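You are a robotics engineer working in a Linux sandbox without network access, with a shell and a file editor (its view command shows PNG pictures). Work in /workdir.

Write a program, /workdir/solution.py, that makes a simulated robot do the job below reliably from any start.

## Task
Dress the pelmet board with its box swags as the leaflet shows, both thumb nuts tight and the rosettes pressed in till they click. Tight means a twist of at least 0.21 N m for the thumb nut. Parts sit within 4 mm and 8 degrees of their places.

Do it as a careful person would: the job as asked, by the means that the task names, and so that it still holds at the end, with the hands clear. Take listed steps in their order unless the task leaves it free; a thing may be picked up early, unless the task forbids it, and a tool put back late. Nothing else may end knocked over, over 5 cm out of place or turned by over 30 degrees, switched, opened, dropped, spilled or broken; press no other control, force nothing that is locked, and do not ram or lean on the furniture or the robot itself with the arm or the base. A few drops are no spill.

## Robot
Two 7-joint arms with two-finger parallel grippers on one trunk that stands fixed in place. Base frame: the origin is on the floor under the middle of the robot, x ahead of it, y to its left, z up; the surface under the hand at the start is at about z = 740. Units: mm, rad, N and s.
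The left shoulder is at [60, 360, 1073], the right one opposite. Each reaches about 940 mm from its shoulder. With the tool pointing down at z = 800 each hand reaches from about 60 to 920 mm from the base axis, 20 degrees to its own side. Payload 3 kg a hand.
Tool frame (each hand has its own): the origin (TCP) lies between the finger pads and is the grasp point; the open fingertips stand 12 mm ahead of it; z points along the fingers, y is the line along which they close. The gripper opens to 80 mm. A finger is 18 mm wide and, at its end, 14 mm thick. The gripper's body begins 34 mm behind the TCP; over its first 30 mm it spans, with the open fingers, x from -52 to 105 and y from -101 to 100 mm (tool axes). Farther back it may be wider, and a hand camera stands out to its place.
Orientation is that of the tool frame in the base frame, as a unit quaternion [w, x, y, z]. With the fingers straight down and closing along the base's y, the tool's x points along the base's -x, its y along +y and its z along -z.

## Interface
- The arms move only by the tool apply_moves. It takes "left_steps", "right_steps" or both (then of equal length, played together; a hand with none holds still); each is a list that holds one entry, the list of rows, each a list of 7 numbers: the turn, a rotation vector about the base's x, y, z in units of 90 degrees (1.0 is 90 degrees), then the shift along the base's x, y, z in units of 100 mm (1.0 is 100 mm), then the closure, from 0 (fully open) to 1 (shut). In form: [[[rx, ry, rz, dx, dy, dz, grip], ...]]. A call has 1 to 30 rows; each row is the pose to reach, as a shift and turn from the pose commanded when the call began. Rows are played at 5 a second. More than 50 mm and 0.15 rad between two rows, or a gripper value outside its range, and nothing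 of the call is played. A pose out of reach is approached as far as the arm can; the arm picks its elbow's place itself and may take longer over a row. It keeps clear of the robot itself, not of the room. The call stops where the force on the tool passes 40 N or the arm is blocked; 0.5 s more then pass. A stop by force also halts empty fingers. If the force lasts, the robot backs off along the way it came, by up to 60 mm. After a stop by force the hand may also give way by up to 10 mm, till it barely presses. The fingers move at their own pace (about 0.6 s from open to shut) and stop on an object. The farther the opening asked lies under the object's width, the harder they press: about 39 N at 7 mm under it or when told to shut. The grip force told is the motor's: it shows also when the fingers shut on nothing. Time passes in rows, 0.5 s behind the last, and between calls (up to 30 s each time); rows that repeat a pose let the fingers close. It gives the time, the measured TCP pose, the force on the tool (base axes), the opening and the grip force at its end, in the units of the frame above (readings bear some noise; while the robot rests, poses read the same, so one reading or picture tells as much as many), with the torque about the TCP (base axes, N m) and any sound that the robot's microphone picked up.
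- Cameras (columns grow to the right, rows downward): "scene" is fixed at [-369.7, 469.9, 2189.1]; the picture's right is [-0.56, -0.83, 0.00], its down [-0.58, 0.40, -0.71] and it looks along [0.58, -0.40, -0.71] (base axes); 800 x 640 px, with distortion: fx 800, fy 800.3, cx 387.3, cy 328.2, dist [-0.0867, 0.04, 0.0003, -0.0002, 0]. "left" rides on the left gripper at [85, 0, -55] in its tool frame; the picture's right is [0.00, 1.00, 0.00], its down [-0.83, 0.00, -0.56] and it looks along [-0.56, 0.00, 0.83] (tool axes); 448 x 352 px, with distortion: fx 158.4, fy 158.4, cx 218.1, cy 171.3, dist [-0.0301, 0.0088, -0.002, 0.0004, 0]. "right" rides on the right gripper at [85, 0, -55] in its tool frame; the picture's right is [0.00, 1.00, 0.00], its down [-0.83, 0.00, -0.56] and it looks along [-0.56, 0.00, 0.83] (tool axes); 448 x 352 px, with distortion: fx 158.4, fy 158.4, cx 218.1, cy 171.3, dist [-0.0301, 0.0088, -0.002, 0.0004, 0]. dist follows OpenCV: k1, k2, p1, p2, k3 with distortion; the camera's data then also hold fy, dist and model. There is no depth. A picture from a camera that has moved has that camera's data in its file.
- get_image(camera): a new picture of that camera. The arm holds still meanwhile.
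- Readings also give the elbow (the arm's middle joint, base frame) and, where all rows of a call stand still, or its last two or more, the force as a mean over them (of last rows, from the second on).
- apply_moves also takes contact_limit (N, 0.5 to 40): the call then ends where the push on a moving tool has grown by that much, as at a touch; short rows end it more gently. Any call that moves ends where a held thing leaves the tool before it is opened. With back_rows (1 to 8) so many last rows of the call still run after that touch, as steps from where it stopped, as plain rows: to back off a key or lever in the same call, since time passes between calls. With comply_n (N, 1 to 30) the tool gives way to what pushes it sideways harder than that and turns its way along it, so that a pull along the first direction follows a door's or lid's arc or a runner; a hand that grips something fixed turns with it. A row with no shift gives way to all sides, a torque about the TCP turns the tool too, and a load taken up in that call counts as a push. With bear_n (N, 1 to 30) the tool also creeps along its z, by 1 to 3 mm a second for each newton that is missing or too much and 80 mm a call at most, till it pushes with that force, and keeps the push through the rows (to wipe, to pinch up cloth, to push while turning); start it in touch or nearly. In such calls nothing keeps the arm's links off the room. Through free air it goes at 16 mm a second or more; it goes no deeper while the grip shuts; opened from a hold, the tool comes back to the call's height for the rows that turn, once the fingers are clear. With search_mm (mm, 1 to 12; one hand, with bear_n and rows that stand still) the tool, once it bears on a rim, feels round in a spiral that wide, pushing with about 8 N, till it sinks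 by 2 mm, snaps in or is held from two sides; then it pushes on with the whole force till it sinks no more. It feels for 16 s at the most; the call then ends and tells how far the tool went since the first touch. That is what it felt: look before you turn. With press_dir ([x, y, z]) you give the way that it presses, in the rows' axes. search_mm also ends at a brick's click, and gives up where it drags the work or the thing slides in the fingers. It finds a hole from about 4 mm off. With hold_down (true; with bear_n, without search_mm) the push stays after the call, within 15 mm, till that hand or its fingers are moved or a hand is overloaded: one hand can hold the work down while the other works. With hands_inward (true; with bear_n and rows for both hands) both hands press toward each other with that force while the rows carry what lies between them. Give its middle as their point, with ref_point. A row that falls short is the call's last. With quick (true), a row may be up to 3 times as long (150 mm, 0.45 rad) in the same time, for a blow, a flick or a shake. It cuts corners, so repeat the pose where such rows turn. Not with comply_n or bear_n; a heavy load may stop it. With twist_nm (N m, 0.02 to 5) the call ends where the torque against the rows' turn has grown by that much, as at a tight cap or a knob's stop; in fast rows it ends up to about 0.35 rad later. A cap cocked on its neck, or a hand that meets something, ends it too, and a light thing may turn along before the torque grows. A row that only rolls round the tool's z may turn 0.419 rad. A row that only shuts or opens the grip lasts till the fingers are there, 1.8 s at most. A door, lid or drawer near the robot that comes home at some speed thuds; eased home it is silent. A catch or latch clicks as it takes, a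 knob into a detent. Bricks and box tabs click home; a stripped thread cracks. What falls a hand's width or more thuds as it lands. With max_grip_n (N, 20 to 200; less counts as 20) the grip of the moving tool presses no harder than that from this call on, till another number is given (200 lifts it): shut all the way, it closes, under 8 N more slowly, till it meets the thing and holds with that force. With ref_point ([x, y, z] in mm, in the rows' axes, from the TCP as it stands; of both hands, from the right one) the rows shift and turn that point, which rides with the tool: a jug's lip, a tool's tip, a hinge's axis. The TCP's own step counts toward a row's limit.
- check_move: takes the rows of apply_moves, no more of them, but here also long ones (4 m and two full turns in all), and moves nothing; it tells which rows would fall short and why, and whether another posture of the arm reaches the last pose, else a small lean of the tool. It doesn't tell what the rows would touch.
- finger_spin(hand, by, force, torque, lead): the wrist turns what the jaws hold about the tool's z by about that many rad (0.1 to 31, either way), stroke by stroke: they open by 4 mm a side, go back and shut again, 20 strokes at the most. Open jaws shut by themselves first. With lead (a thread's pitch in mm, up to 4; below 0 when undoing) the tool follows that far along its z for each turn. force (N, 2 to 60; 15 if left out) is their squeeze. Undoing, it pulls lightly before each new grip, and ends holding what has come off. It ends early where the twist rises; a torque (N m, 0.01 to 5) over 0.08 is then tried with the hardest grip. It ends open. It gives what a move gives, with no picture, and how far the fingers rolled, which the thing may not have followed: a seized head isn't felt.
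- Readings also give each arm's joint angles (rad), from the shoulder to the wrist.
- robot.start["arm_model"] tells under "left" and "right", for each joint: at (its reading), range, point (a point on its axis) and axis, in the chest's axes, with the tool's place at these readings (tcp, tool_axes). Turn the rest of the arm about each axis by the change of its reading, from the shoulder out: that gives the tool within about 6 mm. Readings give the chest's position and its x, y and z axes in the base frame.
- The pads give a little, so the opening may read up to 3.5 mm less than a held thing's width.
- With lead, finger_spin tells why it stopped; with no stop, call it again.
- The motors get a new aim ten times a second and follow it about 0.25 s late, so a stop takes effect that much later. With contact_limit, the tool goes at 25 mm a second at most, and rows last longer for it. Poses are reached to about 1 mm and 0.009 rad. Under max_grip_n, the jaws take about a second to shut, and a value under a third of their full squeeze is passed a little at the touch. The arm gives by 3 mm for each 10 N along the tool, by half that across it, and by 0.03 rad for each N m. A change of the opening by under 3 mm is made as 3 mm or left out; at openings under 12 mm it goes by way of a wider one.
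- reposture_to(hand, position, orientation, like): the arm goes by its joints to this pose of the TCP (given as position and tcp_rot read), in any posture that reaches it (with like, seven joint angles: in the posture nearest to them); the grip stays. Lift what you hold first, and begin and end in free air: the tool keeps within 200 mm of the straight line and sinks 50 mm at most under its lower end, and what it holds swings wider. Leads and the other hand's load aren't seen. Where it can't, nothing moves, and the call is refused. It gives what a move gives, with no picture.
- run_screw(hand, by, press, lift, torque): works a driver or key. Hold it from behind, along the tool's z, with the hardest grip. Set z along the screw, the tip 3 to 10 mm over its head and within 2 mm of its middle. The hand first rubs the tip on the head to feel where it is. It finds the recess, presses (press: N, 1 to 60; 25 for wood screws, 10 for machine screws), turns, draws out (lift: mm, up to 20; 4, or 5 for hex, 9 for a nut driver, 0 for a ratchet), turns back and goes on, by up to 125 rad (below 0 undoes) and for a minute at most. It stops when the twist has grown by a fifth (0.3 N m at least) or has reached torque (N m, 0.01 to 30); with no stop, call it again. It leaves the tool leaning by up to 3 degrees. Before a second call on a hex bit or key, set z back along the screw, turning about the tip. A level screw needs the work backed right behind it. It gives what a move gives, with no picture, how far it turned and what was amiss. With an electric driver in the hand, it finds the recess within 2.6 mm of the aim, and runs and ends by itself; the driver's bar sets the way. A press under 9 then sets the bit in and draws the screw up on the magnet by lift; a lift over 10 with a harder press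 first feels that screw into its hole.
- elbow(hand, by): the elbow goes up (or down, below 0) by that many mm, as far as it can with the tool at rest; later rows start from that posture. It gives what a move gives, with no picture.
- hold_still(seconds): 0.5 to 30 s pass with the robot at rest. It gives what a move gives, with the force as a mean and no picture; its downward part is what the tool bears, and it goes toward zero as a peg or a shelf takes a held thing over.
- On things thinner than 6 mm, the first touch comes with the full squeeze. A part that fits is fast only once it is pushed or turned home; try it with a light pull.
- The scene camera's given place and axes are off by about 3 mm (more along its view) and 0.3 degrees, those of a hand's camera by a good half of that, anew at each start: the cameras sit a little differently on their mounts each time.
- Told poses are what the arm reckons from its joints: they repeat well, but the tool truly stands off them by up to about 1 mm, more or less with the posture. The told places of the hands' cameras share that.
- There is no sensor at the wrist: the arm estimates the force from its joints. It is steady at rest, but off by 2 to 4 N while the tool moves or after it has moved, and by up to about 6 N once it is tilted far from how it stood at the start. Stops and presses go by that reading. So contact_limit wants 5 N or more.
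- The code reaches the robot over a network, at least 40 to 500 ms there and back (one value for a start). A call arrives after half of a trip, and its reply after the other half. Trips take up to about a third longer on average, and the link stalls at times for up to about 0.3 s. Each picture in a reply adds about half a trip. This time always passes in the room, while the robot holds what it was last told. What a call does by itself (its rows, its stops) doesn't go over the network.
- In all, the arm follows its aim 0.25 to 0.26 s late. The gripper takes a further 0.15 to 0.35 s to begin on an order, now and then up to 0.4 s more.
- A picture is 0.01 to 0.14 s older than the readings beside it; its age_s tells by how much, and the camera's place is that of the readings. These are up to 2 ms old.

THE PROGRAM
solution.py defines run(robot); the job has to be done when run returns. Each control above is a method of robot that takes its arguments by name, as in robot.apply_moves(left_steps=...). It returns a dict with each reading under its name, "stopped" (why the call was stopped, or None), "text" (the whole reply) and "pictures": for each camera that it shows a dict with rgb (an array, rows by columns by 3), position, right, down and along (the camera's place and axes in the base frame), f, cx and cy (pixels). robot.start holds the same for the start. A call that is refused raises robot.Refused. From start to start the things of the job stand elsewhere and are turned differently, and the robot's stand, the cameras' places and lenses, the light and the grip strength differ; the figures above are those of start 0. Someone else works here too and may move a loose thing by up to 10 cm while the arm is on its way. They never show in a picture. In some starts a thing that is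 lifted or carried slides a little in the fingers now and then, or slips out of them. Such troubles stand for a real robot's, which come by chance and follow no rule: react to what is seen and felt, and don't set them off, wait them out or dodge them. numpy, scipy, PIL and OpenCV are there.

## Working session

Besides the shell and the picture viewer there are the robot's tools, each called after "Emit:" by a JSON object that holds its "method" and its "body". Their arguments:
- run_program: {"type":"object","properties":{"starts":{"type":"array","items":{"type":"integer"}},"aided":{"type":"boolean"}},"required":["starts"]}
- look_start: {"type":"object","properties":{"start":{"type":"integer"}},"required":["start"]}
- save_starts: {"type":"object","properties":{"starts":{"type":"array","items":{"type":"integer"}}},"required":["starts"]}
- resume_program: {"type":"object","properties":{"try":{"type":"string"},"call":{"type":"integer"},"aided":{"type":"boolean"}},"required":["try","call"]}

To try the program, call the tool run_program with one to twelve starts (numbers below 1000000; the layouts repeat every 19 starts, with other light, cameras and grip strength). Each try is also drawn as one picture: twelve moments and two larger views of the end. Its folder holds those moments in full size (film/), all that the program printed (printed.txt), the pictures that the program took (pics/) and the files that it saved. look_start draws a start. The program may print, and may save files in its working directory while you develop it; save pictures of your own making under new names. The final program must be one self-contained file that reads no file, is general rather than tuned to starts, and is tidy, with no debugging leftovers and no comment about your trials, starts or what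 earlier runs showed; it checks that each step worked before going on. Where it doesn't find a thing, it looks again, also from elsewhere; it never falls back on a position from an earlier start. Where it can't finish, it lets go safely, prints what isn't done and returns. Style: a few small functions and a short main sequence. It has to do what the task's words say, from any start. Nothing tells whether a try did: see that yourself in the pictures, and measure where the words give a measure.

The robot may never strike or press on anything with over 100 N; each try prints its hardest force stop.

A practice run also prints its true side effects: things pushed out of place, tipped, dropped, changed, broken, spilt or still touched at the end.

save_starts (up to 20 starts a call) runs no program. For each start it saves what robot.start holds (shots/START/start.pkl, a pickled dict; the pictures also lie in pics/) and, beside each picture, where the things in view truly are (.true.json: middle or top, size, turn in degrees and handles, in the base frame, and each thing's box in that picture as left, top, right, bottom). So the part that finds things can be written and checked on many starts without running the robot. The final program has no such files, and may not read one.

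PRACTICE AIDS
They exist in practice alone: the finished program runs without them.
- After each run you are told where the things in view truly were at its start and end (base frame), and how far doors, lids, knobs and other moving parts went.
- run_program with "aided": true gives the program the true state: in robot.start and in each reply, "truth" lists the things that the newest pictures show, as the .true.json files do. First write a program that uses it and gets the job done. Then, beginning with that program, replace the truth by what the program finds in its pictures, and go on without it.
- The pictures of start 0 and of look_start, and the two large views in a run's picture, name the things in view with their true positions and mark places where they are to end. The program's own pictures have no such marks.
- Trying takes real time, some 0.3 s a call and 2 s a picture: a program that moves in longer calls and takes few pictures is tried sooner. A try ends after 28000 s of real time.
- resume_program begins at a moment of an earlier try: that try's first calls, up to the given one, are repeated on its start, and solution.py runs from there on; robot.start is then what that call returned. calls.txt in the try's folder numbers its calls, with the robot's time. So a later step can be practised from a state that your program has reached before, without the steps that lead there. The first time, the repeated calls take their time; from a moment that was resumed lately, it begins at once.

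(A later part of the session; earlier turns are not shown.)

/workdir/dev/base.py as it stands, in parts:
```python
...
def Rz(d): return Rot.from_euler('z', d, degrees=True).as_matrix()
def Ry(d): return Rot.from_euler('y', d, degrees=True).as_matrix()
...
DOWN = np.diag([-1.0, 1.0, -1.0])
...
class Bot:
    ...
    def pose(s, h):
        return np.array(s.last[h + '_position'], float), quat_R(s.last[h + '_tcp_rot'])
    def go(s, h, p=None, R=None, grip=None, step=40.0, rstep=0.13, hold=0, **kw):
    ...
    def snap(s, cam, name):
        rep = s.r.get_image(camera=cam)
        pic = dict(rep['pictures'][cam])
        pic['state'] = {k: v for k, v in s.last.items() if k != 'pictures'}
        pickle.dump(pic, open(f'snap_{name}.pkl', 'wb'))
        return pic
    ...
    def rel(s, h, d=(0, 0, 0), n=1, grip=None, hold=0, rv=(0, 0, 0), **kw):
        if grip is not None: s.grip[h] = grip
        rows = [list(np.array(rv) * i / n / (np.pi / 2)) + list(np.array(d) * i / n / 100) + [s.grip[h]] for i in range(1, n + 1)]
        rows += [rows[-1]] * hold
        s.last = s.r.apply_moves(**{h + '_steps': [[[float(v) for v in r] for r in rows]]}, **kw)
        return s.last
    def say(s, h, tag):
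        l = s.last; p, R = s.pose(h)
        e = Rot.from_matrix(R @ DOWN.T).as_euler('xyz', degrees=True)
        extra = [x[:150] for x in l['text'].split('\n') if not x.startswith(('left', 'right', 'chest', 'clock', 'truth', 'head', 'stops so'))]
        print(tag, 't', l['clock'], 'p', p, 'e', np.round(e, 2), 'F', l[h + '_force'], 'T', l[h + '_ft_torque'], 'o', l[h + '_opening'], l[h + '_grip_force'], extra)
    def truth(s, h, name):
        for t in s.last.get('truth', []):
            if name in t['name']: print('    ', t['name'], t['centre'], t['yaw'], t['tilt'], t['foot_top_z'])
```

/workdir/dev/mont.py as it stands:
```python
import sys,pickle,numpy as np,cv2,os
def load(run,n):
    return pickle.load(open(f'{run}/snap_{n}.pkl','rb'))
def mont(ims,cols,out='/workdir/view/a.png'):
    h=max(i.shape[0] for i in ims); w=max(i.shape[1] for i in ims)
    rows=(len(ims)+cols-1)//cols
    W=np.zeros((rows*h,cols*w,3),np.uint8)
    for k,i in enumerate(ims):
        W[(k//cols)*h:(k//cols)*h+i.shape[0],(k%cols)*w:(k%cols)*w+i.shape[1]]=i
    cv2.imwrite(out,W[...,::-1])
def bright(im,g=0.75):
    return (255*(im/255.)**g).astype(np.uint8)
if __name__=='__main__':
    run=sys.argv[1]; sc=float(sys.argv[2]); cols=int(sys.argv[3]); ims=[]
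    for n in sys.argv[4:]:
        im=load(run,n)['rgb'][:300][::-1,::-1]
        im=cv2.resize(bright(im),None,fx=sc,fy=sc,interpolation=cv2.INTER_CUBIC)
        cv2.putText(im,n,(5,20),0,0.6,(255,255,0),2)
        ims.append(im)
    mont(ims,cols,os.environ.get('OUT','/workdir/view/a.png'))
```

Emit:
{"method": "resume_program", "body": {"try": "runs/011_start9", "call": 163}}

```text
start 9: the program ran to its end; ended at 324 s after 61 calls; force stops 0; side effects: pm strip is still touched; picture: runs/023_start9/film.png
truly, at the start (base frame, mm): sample swag middle [587.0, 235.0, 815.0], turned -90.0 degrees; sample swag middle [587.0, -535.0, 815.0], turned -90.0 degrees; pleated tail middle [733.0, 160.0, 832.0], turned -90.0 degrees; pleated tail middle [733.0, -460.0, 832.0], turned -90.0 degrees; fabric bell middle [732.0, 260.0, 858.0], turned -90.0 degrees; cover strip middle [685.0, -147.0, 756.0], turned -89.0 degrees; thumb nut middle [598.0, -89.0, 747.0], turned -63.0 degrees; gold rosette middle [761.0, -554.0, 814.0], turned -90.0 degrees; thumb nut middle [617.0, -241.0, 747.0], turned -79.0 degrees; gold rosette middle [761.0, -626.0, 814.0], turned -90.0 degrees
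truly, at the end (base frame, mm): sample swag middle [727.0, -35.0, 870.0], turned -90.0 degrees; sample swag middle [727.0, -264.0, 870.0], turned -90.0 degrees; pleated tail middle [724.0, 52.0, 851.0], turned -90.0 degrees; pleated tail middle [724.0, -352.0, 851.0], turned -89.0 degrees; fabric bell middle [723.0, -150.0, 877.0], turned -90.0 degrees; cover strip middle [751.0, -147.0, 973.0], turned -90.0 degrees; thumb nut middle [540.0, -88.0, 747.0], turned -69.0 degrees; gold rosette middle [761.0, -554.0, 814.0], turned -90.0 degrees; thumb nut middle [540.0, -240.0, 747.0], turned -79.0 degrees; gold rosette middle [761.0, -626.0, 814.0], turned -90.0 degrees; pelmet leaflet middle [1069.0, -150.0, 973.0], turned -90.0 degrees
33 -0.32  0.17    0.1  -0.5   0.2| 0.08  0.24 -0.08    0.3   0.5  -0.4| 0.24 -0.24  0.25   -0.1   0.4  -0.5| 0.24 -0.24  0.25
A   0.2   0.1   0.3|-0.00  0.32  0.05   -0.3  -0.2  -0.6|-0.16 -0.16 -0.19    0.5   0.5   0.7| 0.16 -0.32  0.30   -0.7  -0.6  -0.2|-0.08  0.24 -0.19   -0.6  -0.4  -0.3|-0.08  0.24 -0.19
A   0.3   0.3   0.5|-0.08 -0.08  0.14    0.2   0.2  -0.2| 0.16 -0.00 -0.35   -0.2  -0.6  -0.1|-0.16  0.00  0.14   -0.1   0.4   0.4| 0.16 -0.00  0.14   -0.2   0.3  -0.1| 0.16 -0.00  0.14
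A   0.4  -0.5  -0.0|-0.00 -0.16 -0.00    0.1   0.4   0.1|-0.08  0.41 -0.24   -0.5   0.0  -0.3|-0.16 -0.16 -0.00    0.3   0.0   0.1| 0.16 -0.16  0.16    0.6   0.4   0.5| 0.16 -0.16  0.16
B  -0.2  -0.2  -0.0|-0.16  0.32  0.17   -0.4   0.1   0.1|-0.00 -0.16 -0.32    0.1   0.0  -0.1| 0.16 -0.16  0.17    0.3   0.0  -0.2|-0.16  0.32 -0.32    0.2  -0.1  -0.0|-0.16  0.32 -0.32
B  -0.1   0.2  -0.6| 0.00 -0.16  0.13   -0.3  -0.1   0.7| 0.00 -0.16  0.13   -0.3  -0.3  -0.3| 0.16  0.32  0.13    0.2   0.2  -0.1|-0.24 -0.24 -0.35    0.8   0.4  -0.1|-0.24 -0.24 -0.35
B  -0.2  -0.5  -0.0|-0.00  0.32  0.31   -0.4  -0.4   0.4| 0.08 -0.24 -0.25    0.8   1.0  -0.6| 0.16 -0.32 -0.25   -0.5  -0.3   0.4|-0.16  0.32  0.31   -0.8   0.1   0.2|-0.16  0.32  0.31
B   0.8  -0.4   0.0| 0.00  0.16  0.10   -0.3  -0.2  -0.2| 0.08 -0.24  0.10    0.2   0.2   0.3|-0.16  0.16 -0.38    0.2   0.1  -0.4| 0.00  0.16  0.10   -0.3   0.1  -0.1| 0.00  0.16  0.10
C   0.3  -0.4  -0.2| 0.24 -0.41  0.03   -0.7  -0.3  -0.2| 0.00  0.16 -0.22    0.7   0.5   0.6|-0.16  0.16  0.51   -0.1   0.0  -0.5| 0.24 -0.41 -0.30   -0.3   0.1  -0.4| 0.24 -0.41 -0.30
C   0.0  -0.4   0.3| 0.08  0.40  0.04    0.2   0.6   0.0|-0.32  0.16  0.20   -0.5  -0.8  -0.2| 0.16 -0.49 -0.12    0.7   0.3   0.2|-0.24  0.08 -0.12   -0.2   0.8   0.2|-0.08  0.24 -0.20
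C   0.6  -0.3  -0.3| 0.08 -0.08  0.32    0.1  -0.1   0.2|-0.08  0.24 -0.24   -0.3   0.1  -0.0|-0.00 -0.16 -0.00    0.0  -0.1  -0.0| 0.08 -0.08 -0.16   -0.2   0.4  -0.3| 0.16 -0.00 -0.16
C   0.4  -0.2   0.1|-0.32  0.16  0.25   -0.3  -0.7   0.1| 0.32 -0.32  0.25    0.3   0.7  -0.0|-0.08 -0.08 -0.16   -0.2  -0.3   0.6|-0.08 -0.08 -0.16   -0.5  -0.2   0.4|-0.08 -0.08 -0.16
{'position': array([ 751.3, -295.1, 1037.4]), 'right': array([-1.    , -0.0072,  0.0022]), 'down': array([-0.0047,  0.8265,  0.5628]), 'along': array([-0.0058,  0.5628, -0.8266]), 'f': 158.4, 'cx': 218.1, 'cy': 171.3, 'fy': 158.4, 'dist': array([-0.0301,  0.0088, -0.002 ,  0.0004,  0.    ]), 'model': 'radial', 'age_s': 0.113}
```

```bash
cd /workdir && cat $(ls -d runs/* | tail -1)/printed.txt
```

```text
A   0.2   0.2  -0.4| 0.24  0.08 -0.32   -0.4   0.1   0.3|-0.33 -0.32  0.17    0.1  -0.5   0.2| 0.08  0.24 -0.08    0.3   0.5  -0.4| 0.24 -0.24  0.25   -0.1   0.4  -0.5| 0.24 -0.24  0.25
A   0.2   0.1   0.3|-0.00  0.32  0.05   -0.3  -0.2  -0.6|-0.16 -0.16 -0.19    0.5   0.5   0.7| 0.16 -0.32  0.30   -0.7  -0.6  -0.2|-0.08  0.24 -0.19   -0.6  -0.4  -0.3|-0.08  0.24 -0.19
A   0.3   0.3   0.5|-0.08 -0.08  0.14    0.2   0.2  -0.2| 0.16 -0.00 -0.35   -0.2  -0.6  -0.1|-0.16  0.00  0.14   -0.1   0.4   0.4| 0.16 -0.00  0.14   -0.2   0.3  -0.1| 0.16 -0.00  0.14
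A   0.4  -0.5  -0.0|-0.00 -0.16 -0.00    0.1   0.4   0.1|-0.08  0.41 -0.24   -0.5   0.0  -0.3|-0.16 -0.16 -0.00    0.3   0.0   0.1| 0.16 -0.16  0.16    0.6   0.4   0.5| 0.16 -0.16  0.16
B  -0.2  -0.2  -0.0|-0.16  0.32  0.17   -0.4   0.1   0.1|-0.00 -0.16 -0.32    0.1   0.0  -0.1| 0.16 -0.16  0.17    0.3   0.0  -0.2|-0.16  0.32 -0.32    0.2  -0.1  -0.0|-0.16  0.32 -0.32
B  -0.1   0.2  -0.6| 0.00 -0.16  0.13   -0.3  -0.1   0.7| 0.00 -0.16  0.13   -0.3  -0.3  -0.3| 0.16  0.32  0.13    0.2   0.2  -0.1|-0.24 -0.24 -0.35    0.8   0.4  -0.1|-0.24 -0.24 -0.35
B  -0.2  -0.5  -0.0|-0.00  0.32  0.31   -0.4  -0.4   0.4| 0.08 -0.24 -0.25    0.8   1.0  -0.6| 0.16 -0.32 -0.25   -0.5  -0.3   0.4|-0.16  0.32  0.31   -0.8   0.1   0.2|-0.16  0.32  0.31
B   0.8  -0.4   0.0| 0.00  0.16  0.10   -0.3  -0.2  -0.2| 0.08 -0.24  0.10    0.2   0.2   0.3|-0.16  0.16 -0.38    0.2   0.1  -0.4| 0.00  0.16  0.10   -0.3   0.1  -0.1| 0.00  0.16  0.10
C   0.3  -0.4  -0.2| 0.24 -0.41  0.03   -0.7  -0.3  -0.2| 0.00  0.16 -0.22    0.7   0.5   0.6|-0.16  0.16  0.51   -0.1   0.0  -0.5| 0.24 -0.41 -0.30   -0.3   0.1  -0.4| 0.24 -0.41 -0.30
C   0.0  -0.4   0.3| 0.08  0.40  0.04    0.2   0.6   0.0|-0.32  0.16  0.20   -0.5  -0.8  -0.2| 0.16 -0.49 -0.12    0.7   0.3   0.2|-0.24  0.08 -0.12   -0.2   0.8   0.2|-0.08  0.24 -0.20
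C   0.6  -0.3  -0.3| 0.08 -0.08  0.32    0.1  -0.1   0.2|-0.08  0.24 -0.24   -0.3   0.1  -0.0|-0.00 -0.16 -0.00    0.0  -0.1  -0.0| 0.08 -0.08 -0.16   -0.2   0.4  -0.3| 0.16 -0.00 -0.16
C   0.4  -0.2   0.1|-0.32  0.16  0.25   -0.3  -0.7   0.1| 0.32 -0.32  0.25    0.3   0.7  -0.0|-0.08 -0.08 -0.16   -0.2  -0.3   0.6|-0.08 -0.08 -0.16   -0.5  -0.2   0.4|-0.08 -0.08 -0.16
{'position': array([ 751.3, -295.1, 1037.4]), 'right': array([-1.    , -0.0072,  0.0022]), 'down': array([-0.0047,  0.8265,  0.5628]), 'along': array([-0.0058,  0.5628, -0.8266]), 'f': 158.4, 'cx': 218.1, 'cy': 171.3, 'fy': 158.4, 'dist': array([-0.0301,  0.0088, -0.002 ,  0.0004,  0.    ]), 'model': 'radial', 'age_s': 0.113}
```

```bash
cd /workdir && cat > dev/e16.py <<'EOF'
def err(b, h, p, R):
    p0, R0 = b.pose(h)
    return np.array(p) - p0, Rot.from_matrix(R @ R0.T).as_rotvec()
def run(robot):
    b = Bot(robot); h = 'right'; RR = Rz(90) @ DOWN
    b.grip['right'] = 1
    rng = np.random.default_rng(0)
    for mode, gain, off, rot in [('g1', 1, [0, 0, 0], [0, 0, 0]), ('g.5', 0.5, [0, 0, 0], [0, 0, 0]), ('g.3', 0.3, [0, 0, 0], [0, 0, 0]), ('g.4off', 0.4, [-2, -2, 2], [0, 0, -0.01])]:
      for k in range(5):
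        p = np.array([751, -212, 990]) + rng.uniform(-4, 4, 3); R = Rz(rng.uniform(-1.5, 1.5)) @ RR
        out = []
        for i in range(9):
            d, rv = err(b, h, p, R)
            if i: d, rv = d * gain, rv * gain
            rows = [list((rv + f * np.array(rot)) / (np.pi / 2)) + list((d + f * np.array(off)) / 100) + [1.0] for f in ((1, 0, 0) if any(off) else (0,))]
            b.last = robot.apply_moves(right_steps=[[[float(v) for v in r] for r in rows]])
            d, rv = err(b, h, p, R)
            e = [np.linalg.norm((d + np.cross(rv, a))[:2]) for a in ([13, -48, -9], [13, 172, -9])]
            out.append('%4.1f/%3.1f' % tuple(e))
        print(mode, '  '.join(out))
EOF
cat dev/base.py dev/e16.py > solution.py
```

```text
(no output)
```

Emit:
{"method": "resume_program", "body": {"try": "runs/011_start9", "call": 163}}

```text
start 9: the program ran to its end; ended at 394 s after 180 calls; force stops 0; side effects: pm strip is still touched; picture: runs/024_start9/film.png
truly, at the start (base frame, mm): sample swag middle [587.0, 235.0, 815.0], turned -90.0 degrees; sample swag middle [587.0, -535.0, 815.0], turned -90.0 degrees; pleated tail middle [733.0, 160.0, 832.0], turned -90.0 degrees; pleated tail middle [733.0, -460.0, 832.0], turned -90.0 degrees; fabric bell middle [732.0, 260.0, 858.0], turned -90.0 degrees; cover strip middle [685.0, -147.0, 756.0], turned -89.0 degrees; thumb nut middle [598.0, -89.0, 747.0], turned -63.0 degrees; gold rosette middle [761.0, -554.0, 814.0], turned -90.0 degrees; thumb nut middle [617.0, -241.0, 747.0], turned -79.0 degrees; gold rosette middle [761.0, -626.0, 814.0], turned -90.0 degrees
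truly, at the end (base frame, mm): sample swag middle [727.0, -35.0, 870.0], turned -90.0 degrees; sample swag middle [727.0, -264.0, 870.0], turned -90.0 degrees; pleated tail middle [724.0, 52.0, 851.0], turned -90.0 degrees; pleated tail middle [724.0, -352.0, 851.0], turned -89.0 degrees; fabric bell middle [723.0, -150.0, 877.0], turned -90.0 degrees; cover strip middle [753.0, -146.0, 985.0], turned -90.0 degrees; thumb nut middle [540.0, -88.0, 747.0], turned -69.0 degrees; gold rosette middle [761.0, -554.0, 814.0], turned -90.0 degrees; thumb nut middle [540.0, -240.0, 747.0], turned -79.0 degrees; gold rosette middle [761.0, -626.0, 814.0], turned -90.0 degrees; pelmet leaflet middle [1069.0, -150.0, 973.0], turned -90.0 degrees
g1  0.3/0.9   0.1/0.1   0.1/0.1   0.1/0.1   0.1/0.1   0.1/0.1   0.1/0.1   0.9/0.9   0.1/0.1
g1  0.6/0.2   0.6/0.2   1.3/0.8   0.1/1.2   0.4/0.6   0.7/0.5   1.1/0.7   0.7/0.3   0.9/0.8
g1  0.3/0.3   1.3/0.6   0.7/0.6   1.0/1.0   0.5/0.6   0.2/0.3   0.5/0.6   0.4/0.5   0.3/0.4
g1  0.6/0.7   1.0/0.8   0.8/1.1   0.5/0.8   1.0/0.7   0.3/0.6   0.7/0.7   0.7/0.4   0.7/0.4
g1  0.7/0.4   0.7/1.2   1.2/0.8   0.7/0.6   0.6/1.1   0.6/1.1   0.5/0.9   0.6/0.7   1.0/0.9
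g.5  0.1/0.3   0.1/0.2   0.3/0.1   0.3/0.1   0.3/0.1   0.2/0.2   0.1/0.2   0.1/0.2   0.4/0.4
g.5  0.2/0.1   0.1/0.0   0.2/0.2   0.4/0.3   0.3/0.2   0.2/0.2   0.2/0.2   0.5/0.5   0.1/0.2
g.5  1.1/1.1   0.7/0.6   0.6/0.5   0.2/0.2   0.2/0.2   0.2/0.2   0.2/0.2   0.2/0.2   0.2/0.2
g.5  0.5/1.3   0.9/1.6   0.2/0.7   0.1/0.8   0.2/0.7   0.1/0.8   0.3/0.7   0.3/0.9   0.3/0.9
g.5  1.3/0.5   0.6/1.5   0.6/0.5   0.7/0.6   0.6/0.6   0.7/0.7   0.6/1.0   0.5/0.5   0.1/0.7
g.3  0.6/0.9   0.4/0.7   0.4/0.7   0.5/0.7   0.5/0.7   0.4/1.3   0.3/1.0   0.4/0.3   0.4/0.3
g.3  0.2/1.7   0.1/1.1   0.7/1.5   0.7/1.5   0.5/0.6   0.6/1.1   0.6/1.2   0.5/0.9   0.5/0.9
g.3  0.4/1.6   0.9/0.8   0.8/0.8   0.5/0.4   0.3/0.3   0.2/0.2   0.2/0.2   0.8/0.8   0.8/0.8
g.3  0.3/0.6   0.4/0.5   0.4/0.5   0.4/0.5   0.1/0.9   0.1/0.9   0.1/0.9   1.2/1.5   0.4/1.3
g.3  0.6/0.2   0.5/0.4   0.5/0.4   0.5/0.4   0.6/0.5   1.3/0.9   0.3/1.1   0.5/0.5   0.4/0.2
g.4off  1.0/1.1   0.2/0.5   0.6/1.3   0.1/0.5   0.7/1.1   0.2/0.5   0.4/0.7   0.7/0.3   0.6/0.1
g.4off  0.8/0.9   0.5/0.6   0.5/0.5   0.4/0.4   0.3/0.4   0.4/0.5   0.3/0.2   0.5/0.4   0.3/0.2
g.4off  0.6/0.5   0.7/0.6   0.4/0.4   0.5/0.5   0.2/0.2   0.7/0.7   0.5/0.6   0.3/0.3   0.3/0.3
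g.4off  0.2/0.3   0.3/0.4   0.1/0.7   0.1/0.6   0.6/1.5   0.2/1.2   0.6/0.8   0.2/1.0   0.4/1.0
g.4off  0.2/0.8   0.4/0.9   0.4/0.4   0.7/0.4   0.3/0.9   0.7/0.2   0.8/0.6   0.2/0.6   0.4/0.7
```

```bash
cd /workdir
sed -n 18,26p runs/019_start9/calls.txt; grep -n get_image runs/019_start9/calls.txt | tail -4
cat > dev/e17.py <<'EOF'
def settle(b, h, p, R):
    for i in range(8):
        p0, R0 = b.pose(h); d = np.array(p) - p0; rv = Rot.from_matrix(R @ R0.T).as_rotvec()
        if np.linalg.norm(d[:2]) < 0.3 and i: break
        g = 0.5 if i else 1
        b.rel(h, d * g, rv=rv * g)
def run(robot):
    b = Bot(robot); h = 'right'
    b.grip['right'] = 1
    for dx, dy in [(1, 0), (-1, 0), (0, 1.5), (0, -1.5), (1.7, 0), (-1.7, 0), (0, 2.5), (2.5, 0), (-2.5, 0)]:
        settle(b, h, [741.8 + dx, -352.2 + dy, 975], DOWN); b.say(h, 'aim %s' % [dx, dy])
        b.rel(h, [0, 0, -11], n=11, contact_limit=5); b.say(h, '    sunk')
        b.snap(h, 'x'); b.truth(h, 'rosette')
        b.rel(h, [0, 0, 976 - b.pose(h)[0][2]], n=4)
EOF
cat dev/base.py dev/e17.py > solution.py
```

```text
18 25.3 s apply_moves
19 27.4 s apply_moves
20 28.4 s apply_moves
21 29.9 s apply_moves
22 30.9 s apply_moves
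23 31.1 s get_image
24 34.8 s apply_moves
25 36.9 s apply_moves
26 37.0 s get_image
226:226 465.2 s get_image
228:228 467.3 s get_image
230:230 468.7 s get_image
242:242 484.8 s get_image
```

Emit:
{"method": "resume_program", "body": {"try": "runs/019_start9", "call": 230, "aided": true}}

```text
start 9: the program ran to its end; ended at 531 s after 54 calls; force stops 0; side effects: pm rosette0 is still touched; picture: runs/025_start9/film.png
truly, at the start (base frame, mm): sample swag middle [587.0, 235.0, 815.0], turned -90.0 degrees; sample swag middle [587.0, -535.0, 815.0], turned -90.0 degrees; pleated tail middle [733.0, 160.0, 832.0], turned -90.0 degrees; pleated tail middle [733.0, -460.0, 832.0], turned -90.0 degrees; fabric bell middle [732.0, 260.0, 858.0], turned -90.0 degrees; cover strip middle [685.0, -147.0, 756.0], turned -89.0 degrees; thumb nut middle [598.0, -89.0, 747.0], turned -63.0 degrees; gold rosette middle [761.0, -554.0, 814.0], turned -90.0 degrees; thumb nut middle [617.0, -241.0, 747.0], turned -79.0 degrees; gold rosette middle [761.0, -626.0, 814.0], turned -90.0 degrees
truly, at the end (base frame, mm): sample swag middle [727.0, -35.0, 870.0], turned -90.0 degrees; sample swag middle [727.0, -264.0, 870.0], turned -90.0 degrees; pleated tail middle [724.0, 52.0, 851.0], turned -90.0 degrees; pleated tail middle [723.0, -352.0, 852.0], turned -89.0 degrees; fabric bell middle [722.0, -150.0, 878.0], turned -90.0 degrees; cover strip middle [751.0, -150.0, 943.0], turned -90.0 degrees; thumb nut middle [540.0, -88.0, 747.0], turned -69.0 degrees; gold rosette middle [713.0, -352.0, 959.0], turned -90.0 degrees; thumb nut middle [764.0, -260.0, 956.0], turned -85.0 degrees; gold rosette middle [761.0, -626.0, 814.0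], turned -90.0 degrees; pelmet leaflet middle [1069.0, -150.0, 973.0], turned -90.0 degrees
 []
    sunk t 503.9 p [ 743.  -352.   969.2] e [ 0.11 -0.11 -0.  ] F [-0.6, -1.3, 1.1] T [0.19, 0.0, 0.01] o 12.8 33.2 ["stopped in row 9 (right hand): the force on the tool changed by as much as was asked; the commanded pose now lies on the row's line, as far along as t"]
     gold rosette [717.0, -352.0, 952.0] -90.0 1 [929.0, 974.0]
     gold rosette [761.0, -626.0, 814.0] -90.0 1 [792.0, 837.0]
aim [-1.7, 0] t 508.9 p [ 740.1 -352.   974.6] e [ 0.11 -0.11 -0.  ] F [0.7, 0.6, 0.3] T [0.0, 0.14, -0.17] o 12.8 33.3 []
    sunk t 511.6 p [ 740.9 -352.1  968.9] e [-0.34 -0.11  0.11] F [0.8, 0.2, 0.9] T [0.09, 0.05, -0.07] o 12.8 32.7 ["stopped in row 10 (right hand): the force on the tool changed by as much as was asked; the commanded pose now lies on the row's line, as far along as "]
     gold rosette [715.0, -352.0, 951.0] -90.0 1 [929.0, 974.0]
     gold rosette [761.0, -626.0, 814.0] -90.0 1 [792.0, 837.0]
aim [0, 2.5] t 514.1 p [ 741.7 -349.8  974.5] e [-0.34 -0.23  0.12] F [-0.4, -0.1, 0.0] T [-0.18, -0.01, -0.13] o 12.8 32.3 []
    sunk t 516.4 p [ 742.1 -349.6  970.3] e [-0.34 -0.23  0.12] F [0.0, -1.6, 1.0] T [0.21, 0.07, 0.06] o 12.8 33.4 ["stopped in row 8 (right hand): the force on the tool changed by as much as was asked; the commanded pose now lies on the row's line, as far along as t"]
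     gold rosette [716.0, -350.0, 953.0] -90.0 1 [930.0, 975.0]
     gold rosette [761.0, -626.0, 814.0] -90.0 1 [792.0, 837.0]
aim [2.5, 0] t 521.4 p [ 744.3 -352.3  975.6] e [ 0.11 -0.34  0.11] F [-2.1, 0.6, 1.0] T [0.04, -0.19, -0.06] o 12.8 32.6 []
    sunk t 523.9 p [ 744.5 -352.1  970.4] e [ 0.11 -0.34  0.11] F [-1.0, -0.1, 2.7] T [0.11, -0.06, -0.06] o 12.8 33.3 ["stopped in row 9 (right hand): the force on the tool changed by as much as was asked; the commanded pose now lies on the row's line, as far along as t"]
     gold rosette [718.0, -352.0, 953.0] -90.0 1 [930.0, 975.0]
     gold rosette [761.0, -626.0, 814.0] -90.0 1 [792.0, 837.0]
aim [-2.5, 0] t 527.2 p [ 739.3 -352.3  974.7] e [0.11 0.23 0.  ] F [-0.6, 0.2, 0.4] T [0.08, -0.06, -0.11] o 12.8 33.0 []
    sunk t 529.4 p [ 739.3 -352.3  970.1] e [0.11 0.23 0.11] F [-0.7, -0.1, 2.0] T [0.07, -0.18, -0.07] o 12.8 33.1 ["stopped in row 8 (right hand): the force on the tool changed by as much as was asked; the commanded pose now lies on the row's line, as far along as t"]
     gold rosette [713.0, -352.0, 953.0] -90.0 0 [931.0, 975.0]
     gold rosette [761.0, -626.0, 814.0] -90.0 1 [792.0, 837.0]
```

```bash
cd /workdir && grep -v 761.0 $(ls -d runs/* | tail -1)/printed.txt | cut -c1-140
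```

```text
aim [1, 0] t 471.3 p [ 742.7 -352.3  975.1] e [0.11 0.11 0.  ] F [-0.4, 0.0, 0.2] T [0.08, -0.12, -0.07] o 7.9 33.4 []
    sunk t 474.3 p [ 742.5 -352.4  965.8] e [0.11 0.11 0.  ] F [-1.1, -1.6, 0.6] T [0.27, -0.13, -0.03] o 12.1 33.2 ["stopped in row 11 (rig
     gold rosette [716.0, -352.0, 948.0] -90.0 1 [926.0, 971.0]
aim [-1, 0] t 477.7 p [ 740.7 -352.3  974.4] e [0.11 0.11 0.  ] F [0.8, -0.7, 0.5] T [0.12, 0.07, -0.09] o 12.8 32.8 []
    sunk t 480.6 p [ 741.3 -352.1  964.8] e [-0.46 -0.23  0.  ] F [2.8, -0.3, 2.9] T [0.05, -0.11, -0.05] o 12.8 33.0 []
     gold rosette [716.0, -352.0, 947.0] -90.0 1 [925.0, 970.0]
aim [0, 1.5] t 483.9 p [ 741.7 -350.5  975.6] e [ 0.11 -0.11 -0.  ] F [-1.3, -1.5, -0.8] T [0.16, -0.31, -0.16] o 12.8 32.5 []
    sunk t 486.8 p [ 742.2 -351.4  964.5] e [ 0.   -0.11  0.  ] F [0.0, -2.8, 1.5] T [-0.13, 0.03, -0.04] o 12.8 33.2 []
     gold rosette [716.0, -351.0, 947.0] -90.0 1 [924.0, 969.0]
aim [0, -1.5] t 495.3 p [ 741.6 -353.6  975.5] e [ 0.11 -0.11 -0.  ] F [-0.2, 0.3, 0.2] T [-0.22, -0.18, -0.18] o 12.8 33.3 []
    sunk t 498.1 p [ 741.5 -352.3  964.9] e [-0.34  0.34  0.11] F [-0.4, 3.5, 1.4] T [-0.06, 0.03, -0.01] o 12.8 32.7 []
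     gold rosette [716.0, -352.0, 948.0] -90.0 0 [925.0, 970.0]
aim [1.7, 0] t 501.4 p [ 743.5 -352.2  975.7] e [ 0.11 -0.23 -0.  ] F [-1.0, -0.1, 0.4] T [0.0, -0.14, -0.02] o 12.8 32.6 []
    sunk t 503.9 p [ 743.  -352.   969.2] e [ 0.11 -0.11 -0.  ] F [-0.6, -1.3, 1.1] T [0.19, 0.0, 0.01] o 12.8 33.2 ["stopped in row 9 (righ
     gold rosette [717.0, -352.0, 952.0] -90.0 1 [929.0, 974.0]
aim [-1.7, 0] t 508.9 p [ 740.1 -352.   974.6] e [ 0.11 -0.11 -0.  ] F [0.7, 0.6, 0.3] T [0.0, 0.14, -0.17] o 12.8 33.3 []
    sunk t 511.6 p [ 740.9 -352.1  968.9] e [-0.34 -0.11  0.11] F [0.8, 0.2, 0.9] T [0.09, 0.05, -0.07] o 12.8 32.7 ["stopped in row 10 (rig
     gold rosette [715.0, -352.0, 951.0] -90.0 1 [929.0, 974.0]
aim [0, 2.5] t 514.1 p [ 741.7 -349.8  974.5] e [-0.34 -0.23  0.12] F [-0.4, -0.1, 0.0] T [-0.18, -0.01, -0.13] o 12.8 32.3 []
    sunk t 516.4 p [ 742.1 -349.6  970.3] e [-0.34 -0.23  0.12] F [0.0, -1.6, 1.0] T [0.21, 0.07, 0.06] o 12.8 33.4 ["stopped in row 8 (righ
     gold rosette [716.0, -350.0, 953.0] -90.0 1 [930.0, 975.0]
aim [2.5, 0] t 521.4 p [ 744.3 -352.3  975.6] e [ 0.11 -0.34  0.11] F [-2.1, 0.6, 1.0] T [0.04, -0.19, -0.06] o 12.8 32.6 []
    sunk t 523.9 p [ 744.5 -352.1  970.4] e [ 0.11 -0.34  0.11] F [-1.0, -0.1, 2.7] T [0.11, -0.06, -0.06] o 12.8 33.3 ["stopped in row 9 (r
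     gold rosette [718.0, -352.0, 953.0] -90.0 1 [930.0, 975.0]
aim [-2.5, 0] t 527.2 p [ 739.3 -352.3  974.7] e [0.11 0.23 0.  ] F [-0.6, 0.2, 0.4] T [0.08, -0.06, -0.11] o 12.8 33.0 []
    sunk t 529.4 p [ 739.3 -352.3  970.1] e [0.11 0.23 0.11] F [-0.7, -0.1, 2.0] T [0.07, -0.18, -0.07] o 12.8 33.1 ["stopped in row 8 (righ
     gold rosette [713.0, -352.0, 953.0] -90.0 0 [931.0, 975.0]
```

```bash
cd /workdir
tail -1 runs/021_start9/calls.txt
cat > dev/e18.py <<'EOF'
def settle(b, h, p, R):
    for i in range(8):
        p0, R0 = b.pose(h); d = np.array(p) - p0; rv = Rot.from_matrix(R @ R0.T).as_rotvec()
        if np.linalg.norm(d[:2]) < 0.4 and i: break
        g = 0.5 if i else 1
        b.rel(h, d * g, rv=rv * g)
def rosette(b, h, R, gx, y0, y1, tip):
    b.go(h, [740, -500, 1030], R, grip=0.65)
    b.go(h, [gx, y0, 960], R)
    b.go(h, [gx, y0, 900], R, step=15)
    b.go(h, [gx, y0, 838], R, step=4, contact_limit=8); b.say(h, 'down')
    if b.last['stopped']: return
    b.rel(h, [0, 0, -12], n=12, contact_limit=5); b.say(h, 'touch'); b.snap(h, 'r_touch%d' % tip)
    b.rel(h, grip=1); b.say(h, 'shut')
    b.rel(h, [0, 0, 18], n=6); b.snap(h, 'r_lift%d' % tip); b.truth(h, 'rosette')
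    b.go(h, [gx, y0, 1020], R)
    b.go(h, [gx - 55, y1 - 30, 1000], R); b.snap(h, 'r_front%d' % tip)
    b.go(h, [gx - 45.2, y1, 978], R, step=10); settle(b, h, [gx - 45.2, y1, 975], R); b.say(h, 'above'); b.snap(h, 'r_near%d' % tip); b.truth(h, 'rosette')
    b.rel(h, [0, 0, -17], n=17, contact_limit=6); b.say(h, 'sunk'); b.snap(h, 'r_sunk%d' % tip); b.truth(h, 'rosette')
    if tip:
        b.rel(h, grip=0.7, hold=1); b.rel(h, [0, 0, 12], n=3); b.snap(h, 'r_loose'); b.truth(h, 'rosette'); b.rel(h, grip=1)
        b.rel(h, [0, 0, -14], n=14, contact_limit=5); b.say(h, 'tip on')
    n = 0
    for i in range(16):
        b.rel(h, [0, 0, -1.2], hold=2); b.say(h, 'press'); n += 1
        if 'heard' in b.last['text'] or b.last['right_force'][2] > 28: break
    print({k: v for k, v in b.last.items() if 'hear' in k})
    b.rel(h, [0, 0, 1.2 * n], n=3, hold=2); b.say(h, 'eased')
    b.rel(h, grip=0.7, hold=1); b.rel(h, [0, 0, 40], n=3); b.snap(h, 'r_end%d' % tip); b.truth(h, 'rosette'); b.truth(h, 'nut')
def run(robot):
    b = Bot(robot); h = 'right'
    b.grip['right'] = 0.5
    rosette(b, h, Ry(-6) @ DOWN, 784, -626, 52.4, 0)
    rosette(b, h, DOWN, 787, -554, -352.2, 1)
EOF
cat dev/base.py dev/e18.py > solution.py
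```

```text
232 688.7 s get_image
```

Emit:
{"method": "resume_program", "body": {"try": "runs/021_start9", "call": 232, "aided": true}}

```text
start 9: the program ran to its end; ended at 782 s after 66 calls; force stops 0; side effects: none; picture: runs/026_start9/film.png
truly, at the start (base frame, mm): sample swag middle [587.0, 235.0, 815.0], turned -90.0 degrees; sample swag middle [587.0, -535.0, 815.0], turned -90.0 degrees; pleated tail middle [733.0, 160.0, 832.0], turned -90.0 degrees; pleated tail middle [733.0, -460.0, 832.0], turned -90.0 degrees; fabric bell middle [732.0, 260.0, 858.0], turned -90.0 degrees; cover strip middle [685.0, -147.0, 756.0], turned -89.0 degrees; thumb nut middle [598.0, -89.0, 747.0], turned -63.0 degrees; gold rosette middle [761.0, -554.0, 814.0], turned -90.0 degrees; thumb nut middle [617.0, -241.0, 747.0], turned -79.0 degrees; gold rosette middle [761.0, -626.0, 814.0], turned -90.0 degrees
truly, at the end (base frame, mm): sample swag middle [727.0, -35.0, 870.0], turned -90.0 degrees; sample swag middle [727.0, -264.0, 870.0], turned -90.0 degrees; pleated tail middle [724.0, 52.0, 852.0], turned -90.0 degrees; pleated tail middle [723.0, -352.0, 852.0], turned -89.0 degrees; fabric bell middle [722.0, -150.0, 878.0], turned -90.0 degrees; cover strip middle [751.0, -150.0, 943.0], turned -90.0 degrees; thumb nut middle [764.0, -40.0, 956.0], turned -81.0 degrees; gold rosette middle [716.0, -352.0, 943.0], turned -90.0 degrees; thumb nut middle [764.0, -260.0, 956.0], turned -92.0 degrees; gold rosette middle [714.0, 52.0, 943.0], turned -90.0 degrees; pelmet leaflet middle [1069.0, -150.0, 973.0], turned -90.0 degrees
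he force on the tool changed by as much as was asked; the commanded pose now lies on the row's line, as far along as "]
shut t 747.5 p [ 786.9 -554.2  831.5] e [ 0.   -0.11 -0.11] F [0.2, -2.0, 0.9] T [0.21, 0.05, -0.06] o 7.9 33.3 []
     gold rosette [761.0, -554.0, 832.0] -90.0 1 [809.0, 854.0]
     gold rosette [714.0, 52.0, 943.0] -90.0 0 [921.0, 965.0]
above t 758.6 p [ 741.6 -352.2  975. ] e [ 0.11  0.11 -0.11] F [1.1, 0.3, 0.7] T [0.03, 0.07, -0.24] o 12.8 32.8 []
     gold rosette [715.0, -352.0, 958.0] -90.0 1 [935.0, 980.0]
     gold rosette [714.0, 52.0, 943.0] -90.0 0 [921.0, 965.0]
sunk t 763.1 p [ 742.1 -351.8  961.5] e [ 0.11  0.11 -0.11] F [-1.7, 0.6, 1.2] T [-0.14, -0.19, -0.08] o 12.8 33.3 ["stopped in row 17 (right hand): the force on the tool changed by as much as was asked; the commanded pose now lies on the row's line, as far along as "]
     gold rosette [716.0, -352.0, 944.0] -90.0 0 [922.0, 966.0]
     gold rosette [714.0, 52.0, 943.0] -90.0 0 [921.0, 965.0]
     gold rosette [716.0, -352.0, 944.0] -90.0 3 [920.0, 968.0]
     gold rosette [714.0, 52.0, 943.0] -90.0 0 [921.0, 965.0]
tip on t 769.8 p [ 741.9 -351.5  965.9] e [ 0.11  0.23 -0.11] F [-0.3, -0.6, 1.0] T [0.06, -0.15, -0.11] o 0.0 25.9 ["stopped in row 10 (right hand): the force on the tool changed by as much as was asked; the commanded pose now lies on the row's line, as far along as "]
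press t 771.1 p [ 742.  -351.5  965.9] e [ 0.11  0.11 -0.11] F [-0.2, -0.6, 3.1] T [0.07, -0.14, -0.1] o 0.0 25.3 []
press t 772.4 p [ 742.  -351.5  965.8] e [ 0.11  0.11 -0.11] F [-0.3, -0.5, 4.6] T [0.04, -0.14, -0.09] o 0.0 25.8 []
press t 773.6 p [ 742.4 -351.4  965.8] e [ 0.11  0.   -0.11] F [-1.0, -0.8, 7.8] T [0.07, -0.11, -0.08] o 0.0 25.4 []
press t 774.8 p [ 742.2 -351.4  965.7] e [ 0.11 -0.11 -0.11] F [-0.1, -0.7, 9.2] T [0.08, -0.12, -0.1] o 0.0 25.3 []
press t 776.1 p [ 742.4 -351.6  965.6] e [ 0.11 -0.11 -0.11] F [-0.6, -0.8, 11.0] T [0.04, -0.12, -0.11] o 0.0 25.9 []
press t 777.3 p [ 742.1 -351.9  964.6] e [ 0.11  0.   -0.11] F [-2.1, -0.3, 11.9] T [-0.04, -0.19, -0.09] o 0.0 26.0 ['heard: snap']
{'heard': 'snap'}
eased t 779.0 p [ 742.1 -352.   965.7] e [ 0.11  0.11 -0.11] F [-0.6, 0.1, 0.8] T [0.02, -0.24, -0.11] o 0.0 25.6 []
     gold rosette [716.0, -352.0, 943.0] -90.0 0 [921.0, 965.0]
     gold rosette [714.0, 52.0, 943.0] -90.0 0 [921.0, 965.0]
     thumb nut [764.0, -40.0, 956.0] -81.0 0 [949.0, 964.0]
     thumb nut [764.0, -260.0, 956.0] -92.0 0 [949.0, 964.0]
```

```bash
cd /workdir && R=$(ls -d runs/* | tail -1); cut -c1-150 $R/printed.txt; python3 dev/mont.py $R 1.6 2 r_touch0 r_front0 r_sunk0 r_end0 r_loose r_end1
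```

```text
down t 698.7 p [ 784.2 -626.1  838.3] e [ 0.02 -5.96 -0.35] F [-0.5, 0.7, 1.1] T [0.0, 0.06, -0.15] o 28.4 0.0 []
touch t 701.4 p [ 784.1 -626.1  832.5] e [ 0.02 -5.96 -0.35] F [-1.8, -0.1, 1.3] T [-0.01, -0.3, 0.05] o 28.4 0.1 ["stopped in row 10 (right hand): th
shut t 702.9 p [ 784.1 -626.2  832.5] e [ 0.02 -5.96 -0.35] F [-1.8, -0.2, 1.3] T [-0.05, -0.25, 0.06] o 7.9 32.8 []
     gold rosette [761.0, -554.0, 814.0] -90.0 1 [792.0, 837.0]
     gold rosette [761.0, -626.0, 832.0] -90.0 1 [810.0, 855.0]
above t 719.4 p [738.9  52.2 975.4] e [ 0.22 -6.19  0.1 ] F [-0.3, -0.1, -0.1] T [0.12, 0.03, -0.16] o 7.9 33.1 []
     gold rosette [761.0, -554.0, 814.0] -90.0 1 [792.0, 837.0]
     gold rosette [715.0, 53.0, 957.0] -90.0 1 [934.0, 980.0]
sunk t 723.7 p [738.   52.1 962.4] e [ 0.22 -6.19  0.1 ] F [-1.9, -1.5, 2.8] T [0.12, -0.2, -0.12] o 12.8 32.9 ["stopped in row 17 (right hand): the f
     gold rosette [761.0, -554.0, 814.0] -90.0 1 [792.0, 837.0]
     gold rosette [714.0, 53.0, 944.0] -90.0 1 [921.0, 967.0]
press t 725.1 p [737.9  52.1 962.2] e [ 0.22 -6.19  0.1 ] F [-1.8, -1.4, 3.9] T [0.11, -0.2, -0.12] o 12.8 32.8 []
press t 726.3 p [738.   52.1 962. ] e [ 0.22 -6.19  0.1 ] F [-2.3, -1.8, 5.9] T [0.16, -0.26, -0.13] o 12.8 33.0 []
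press t 727.6 p [738.1  52.1 961.9] e [ 0.35 -6.31 -0.02] F [-2.4, -1.9, 7.3] T [0.13, -0.23, -0.12] o 12.8 32.8 []
press t 728.8 p [738.   52.  961.1] e [-0.01 -6.07  0.12] F [-2.6, -3.3, 8.3] T [-0.03, -0.1, -0.03] o 12.8 32.6 ['heard: snap']
{'heard': 'snap'}
eased t 730.5 p [738.   52.  961.1] e [-0.01 -5.96  0.12] F [-4.2, -2.8, 3.3] T [0.02, -0.09, -0.06] o 12.8 32.9 []
     gold rosette [761.0, -554.0, 814.0] -90.0 1 [792.0, 837.0]
     gold rosette [714.0, 52.0, 943.0] -90.0 0 [921.0, 965.0]
     thumb nut [764.0, -40.0, 956.0] -81.0 0 [949.0, 964.0]
     thumb nut [764.0, -260.0, 956.0] -92.0 0 [949.0, 964.0]
down t 743.3 p [ 787.1 -554.1  838.5] e [ 0.11 -0.11 -0.11] F [-0.5, -0.2, 0.2] T [0.1, 0.04, -0.16] o 27.7 0.0 []
touch t 746.0 p [ 786.9 -554.2  831.5] e [ 0.   -0.11 -0.11] F [-0.1, -1.8, 1.4] T [0.22, 0.02, -0.06] o 27.7 0.1 ["stopped in row 10 (right hand): th
shut t 747.5 p [ 786.9 -554.2  831.5] e [ 0.   -0.11 -0.11] F [0.2, -2.0, 0.9] T [0.21, 0.05, -0.06] o 7.9 33.3 []
     gold rosette [761.0, -554.0, 832.0] -90.0 1 [809.0, 854.0]
     gold rosette [714.0, 52.0, 943.0] -90.0 0 [921.0, 965.0]
above t 758.6 p [ 741.6 -352.2  975. ] e [ 0.11  0.11 -0.11] F [1.1, 0.3, 0.7] T [0.03, 0.07, -0.24] o 12.8 32.8 []
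     gold rosette [715.0, -352.0, 958.0] -90.0 1 [935.0, 980.0]
     gold rosette [714.0, 52.0, 943.0] -90.0 0 [921.0, 965.0]
sunk t 763.1 p [ 742.1 -351.8  961.5] e [ 0.11  0.11 -0.11] F [-1.7, 0.6, 1.2] T [-0.14, -0.19, -0.08] o 12.8 33.3 ["stopped in row 17 (right hand): t
     gold rosette [716.0, -352.0, 944.0] -90.0 0 [922.0, 966.0]
     gold rosette [714.0, 52.0, 943.0] -90.0 0 [921.0, 965.0]
     gold rosette [716.0, -352.0, 944.0] -90.0 3 [920.0, 968.0]
     gold rosette [714.0, 52.0, 943.0] -90.0 0 [921.0, 965.0]
tip on t 769.8 p [ 741.9 -351.5  965.9] e [ 0.11  0.23 -0.11] F [-0.3, -0.6, 1.0] T [0.06, -0.15, -0.11] o 0.0 25.9 ["stopped in row 10 (right hand): 
press t 771.1 p [ 742.  -351.5  965.9] e [ 0.11  0.11 -0.11] F [-0.2, -0.6, 3.1] T [0.07, -0.14, -0.1] o 0.0 25.3 []
press t 772.4 p [ 742.  -351.5  965.8] e [ 0.11  0.11 -0.11] F [-0.3, -0.5, 4.6] T [0.04, -0.14, -0.09] o 0.0 25.8 []
press t 773.6 p [ 742.4 -351.4  965.8] e [ 0.11  0.   -0.11] F [-1.0, -0.8, 7.8] T [0.07, -0.11, -0.08] o 0.0 25.4 []
press t 774.8 p [ 742.2 -351.4  965.7] e [ 0.11 -0.11 -0.11] F [-0.1, -0.7, 9.2] T [0.08, -0.12, -0.1] o 0.0 25.3 []
press t 776.1 p [ 742.4 -351.6  965.6] e [ 0.11 -0.11 -0.11] F [-0.6, -0.8, 11.0] T [0.04, -0.12, -0.11] o 0.0 25.9 []
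press t 777.3 p [ 742.1 -351.9  964.6] e [ 0.11  0.   -0.11] F [-2.1, -0.3, 11.9] T [-0.04, -0.19, -0.09] o 0.0 26.0 ['heard: snap']
{'heard': 'snap'}
eased t 779.0 p [ 742.1 -352.   965.7] e [ 0.11  0.11 -0.11] F [-0.6, 0.1, 0.8] T [0.02, -0.24, -0.11] o 0.0 25.6 []
     gold rosette [716.0, -352.0, 943.0] -90.0 0 [921.0, 965.0]
     gold rosette [714.0, 52.0, 943.0] -90.0 0 [921.0, 965.0]
     thumb nut [764.0, -40.0, 956.0] -81.0 0 [949.0, 964.0]
     thumb nut [764.0, -260.0, 956.0] -92.0 0 [949.0, 964.0]
```

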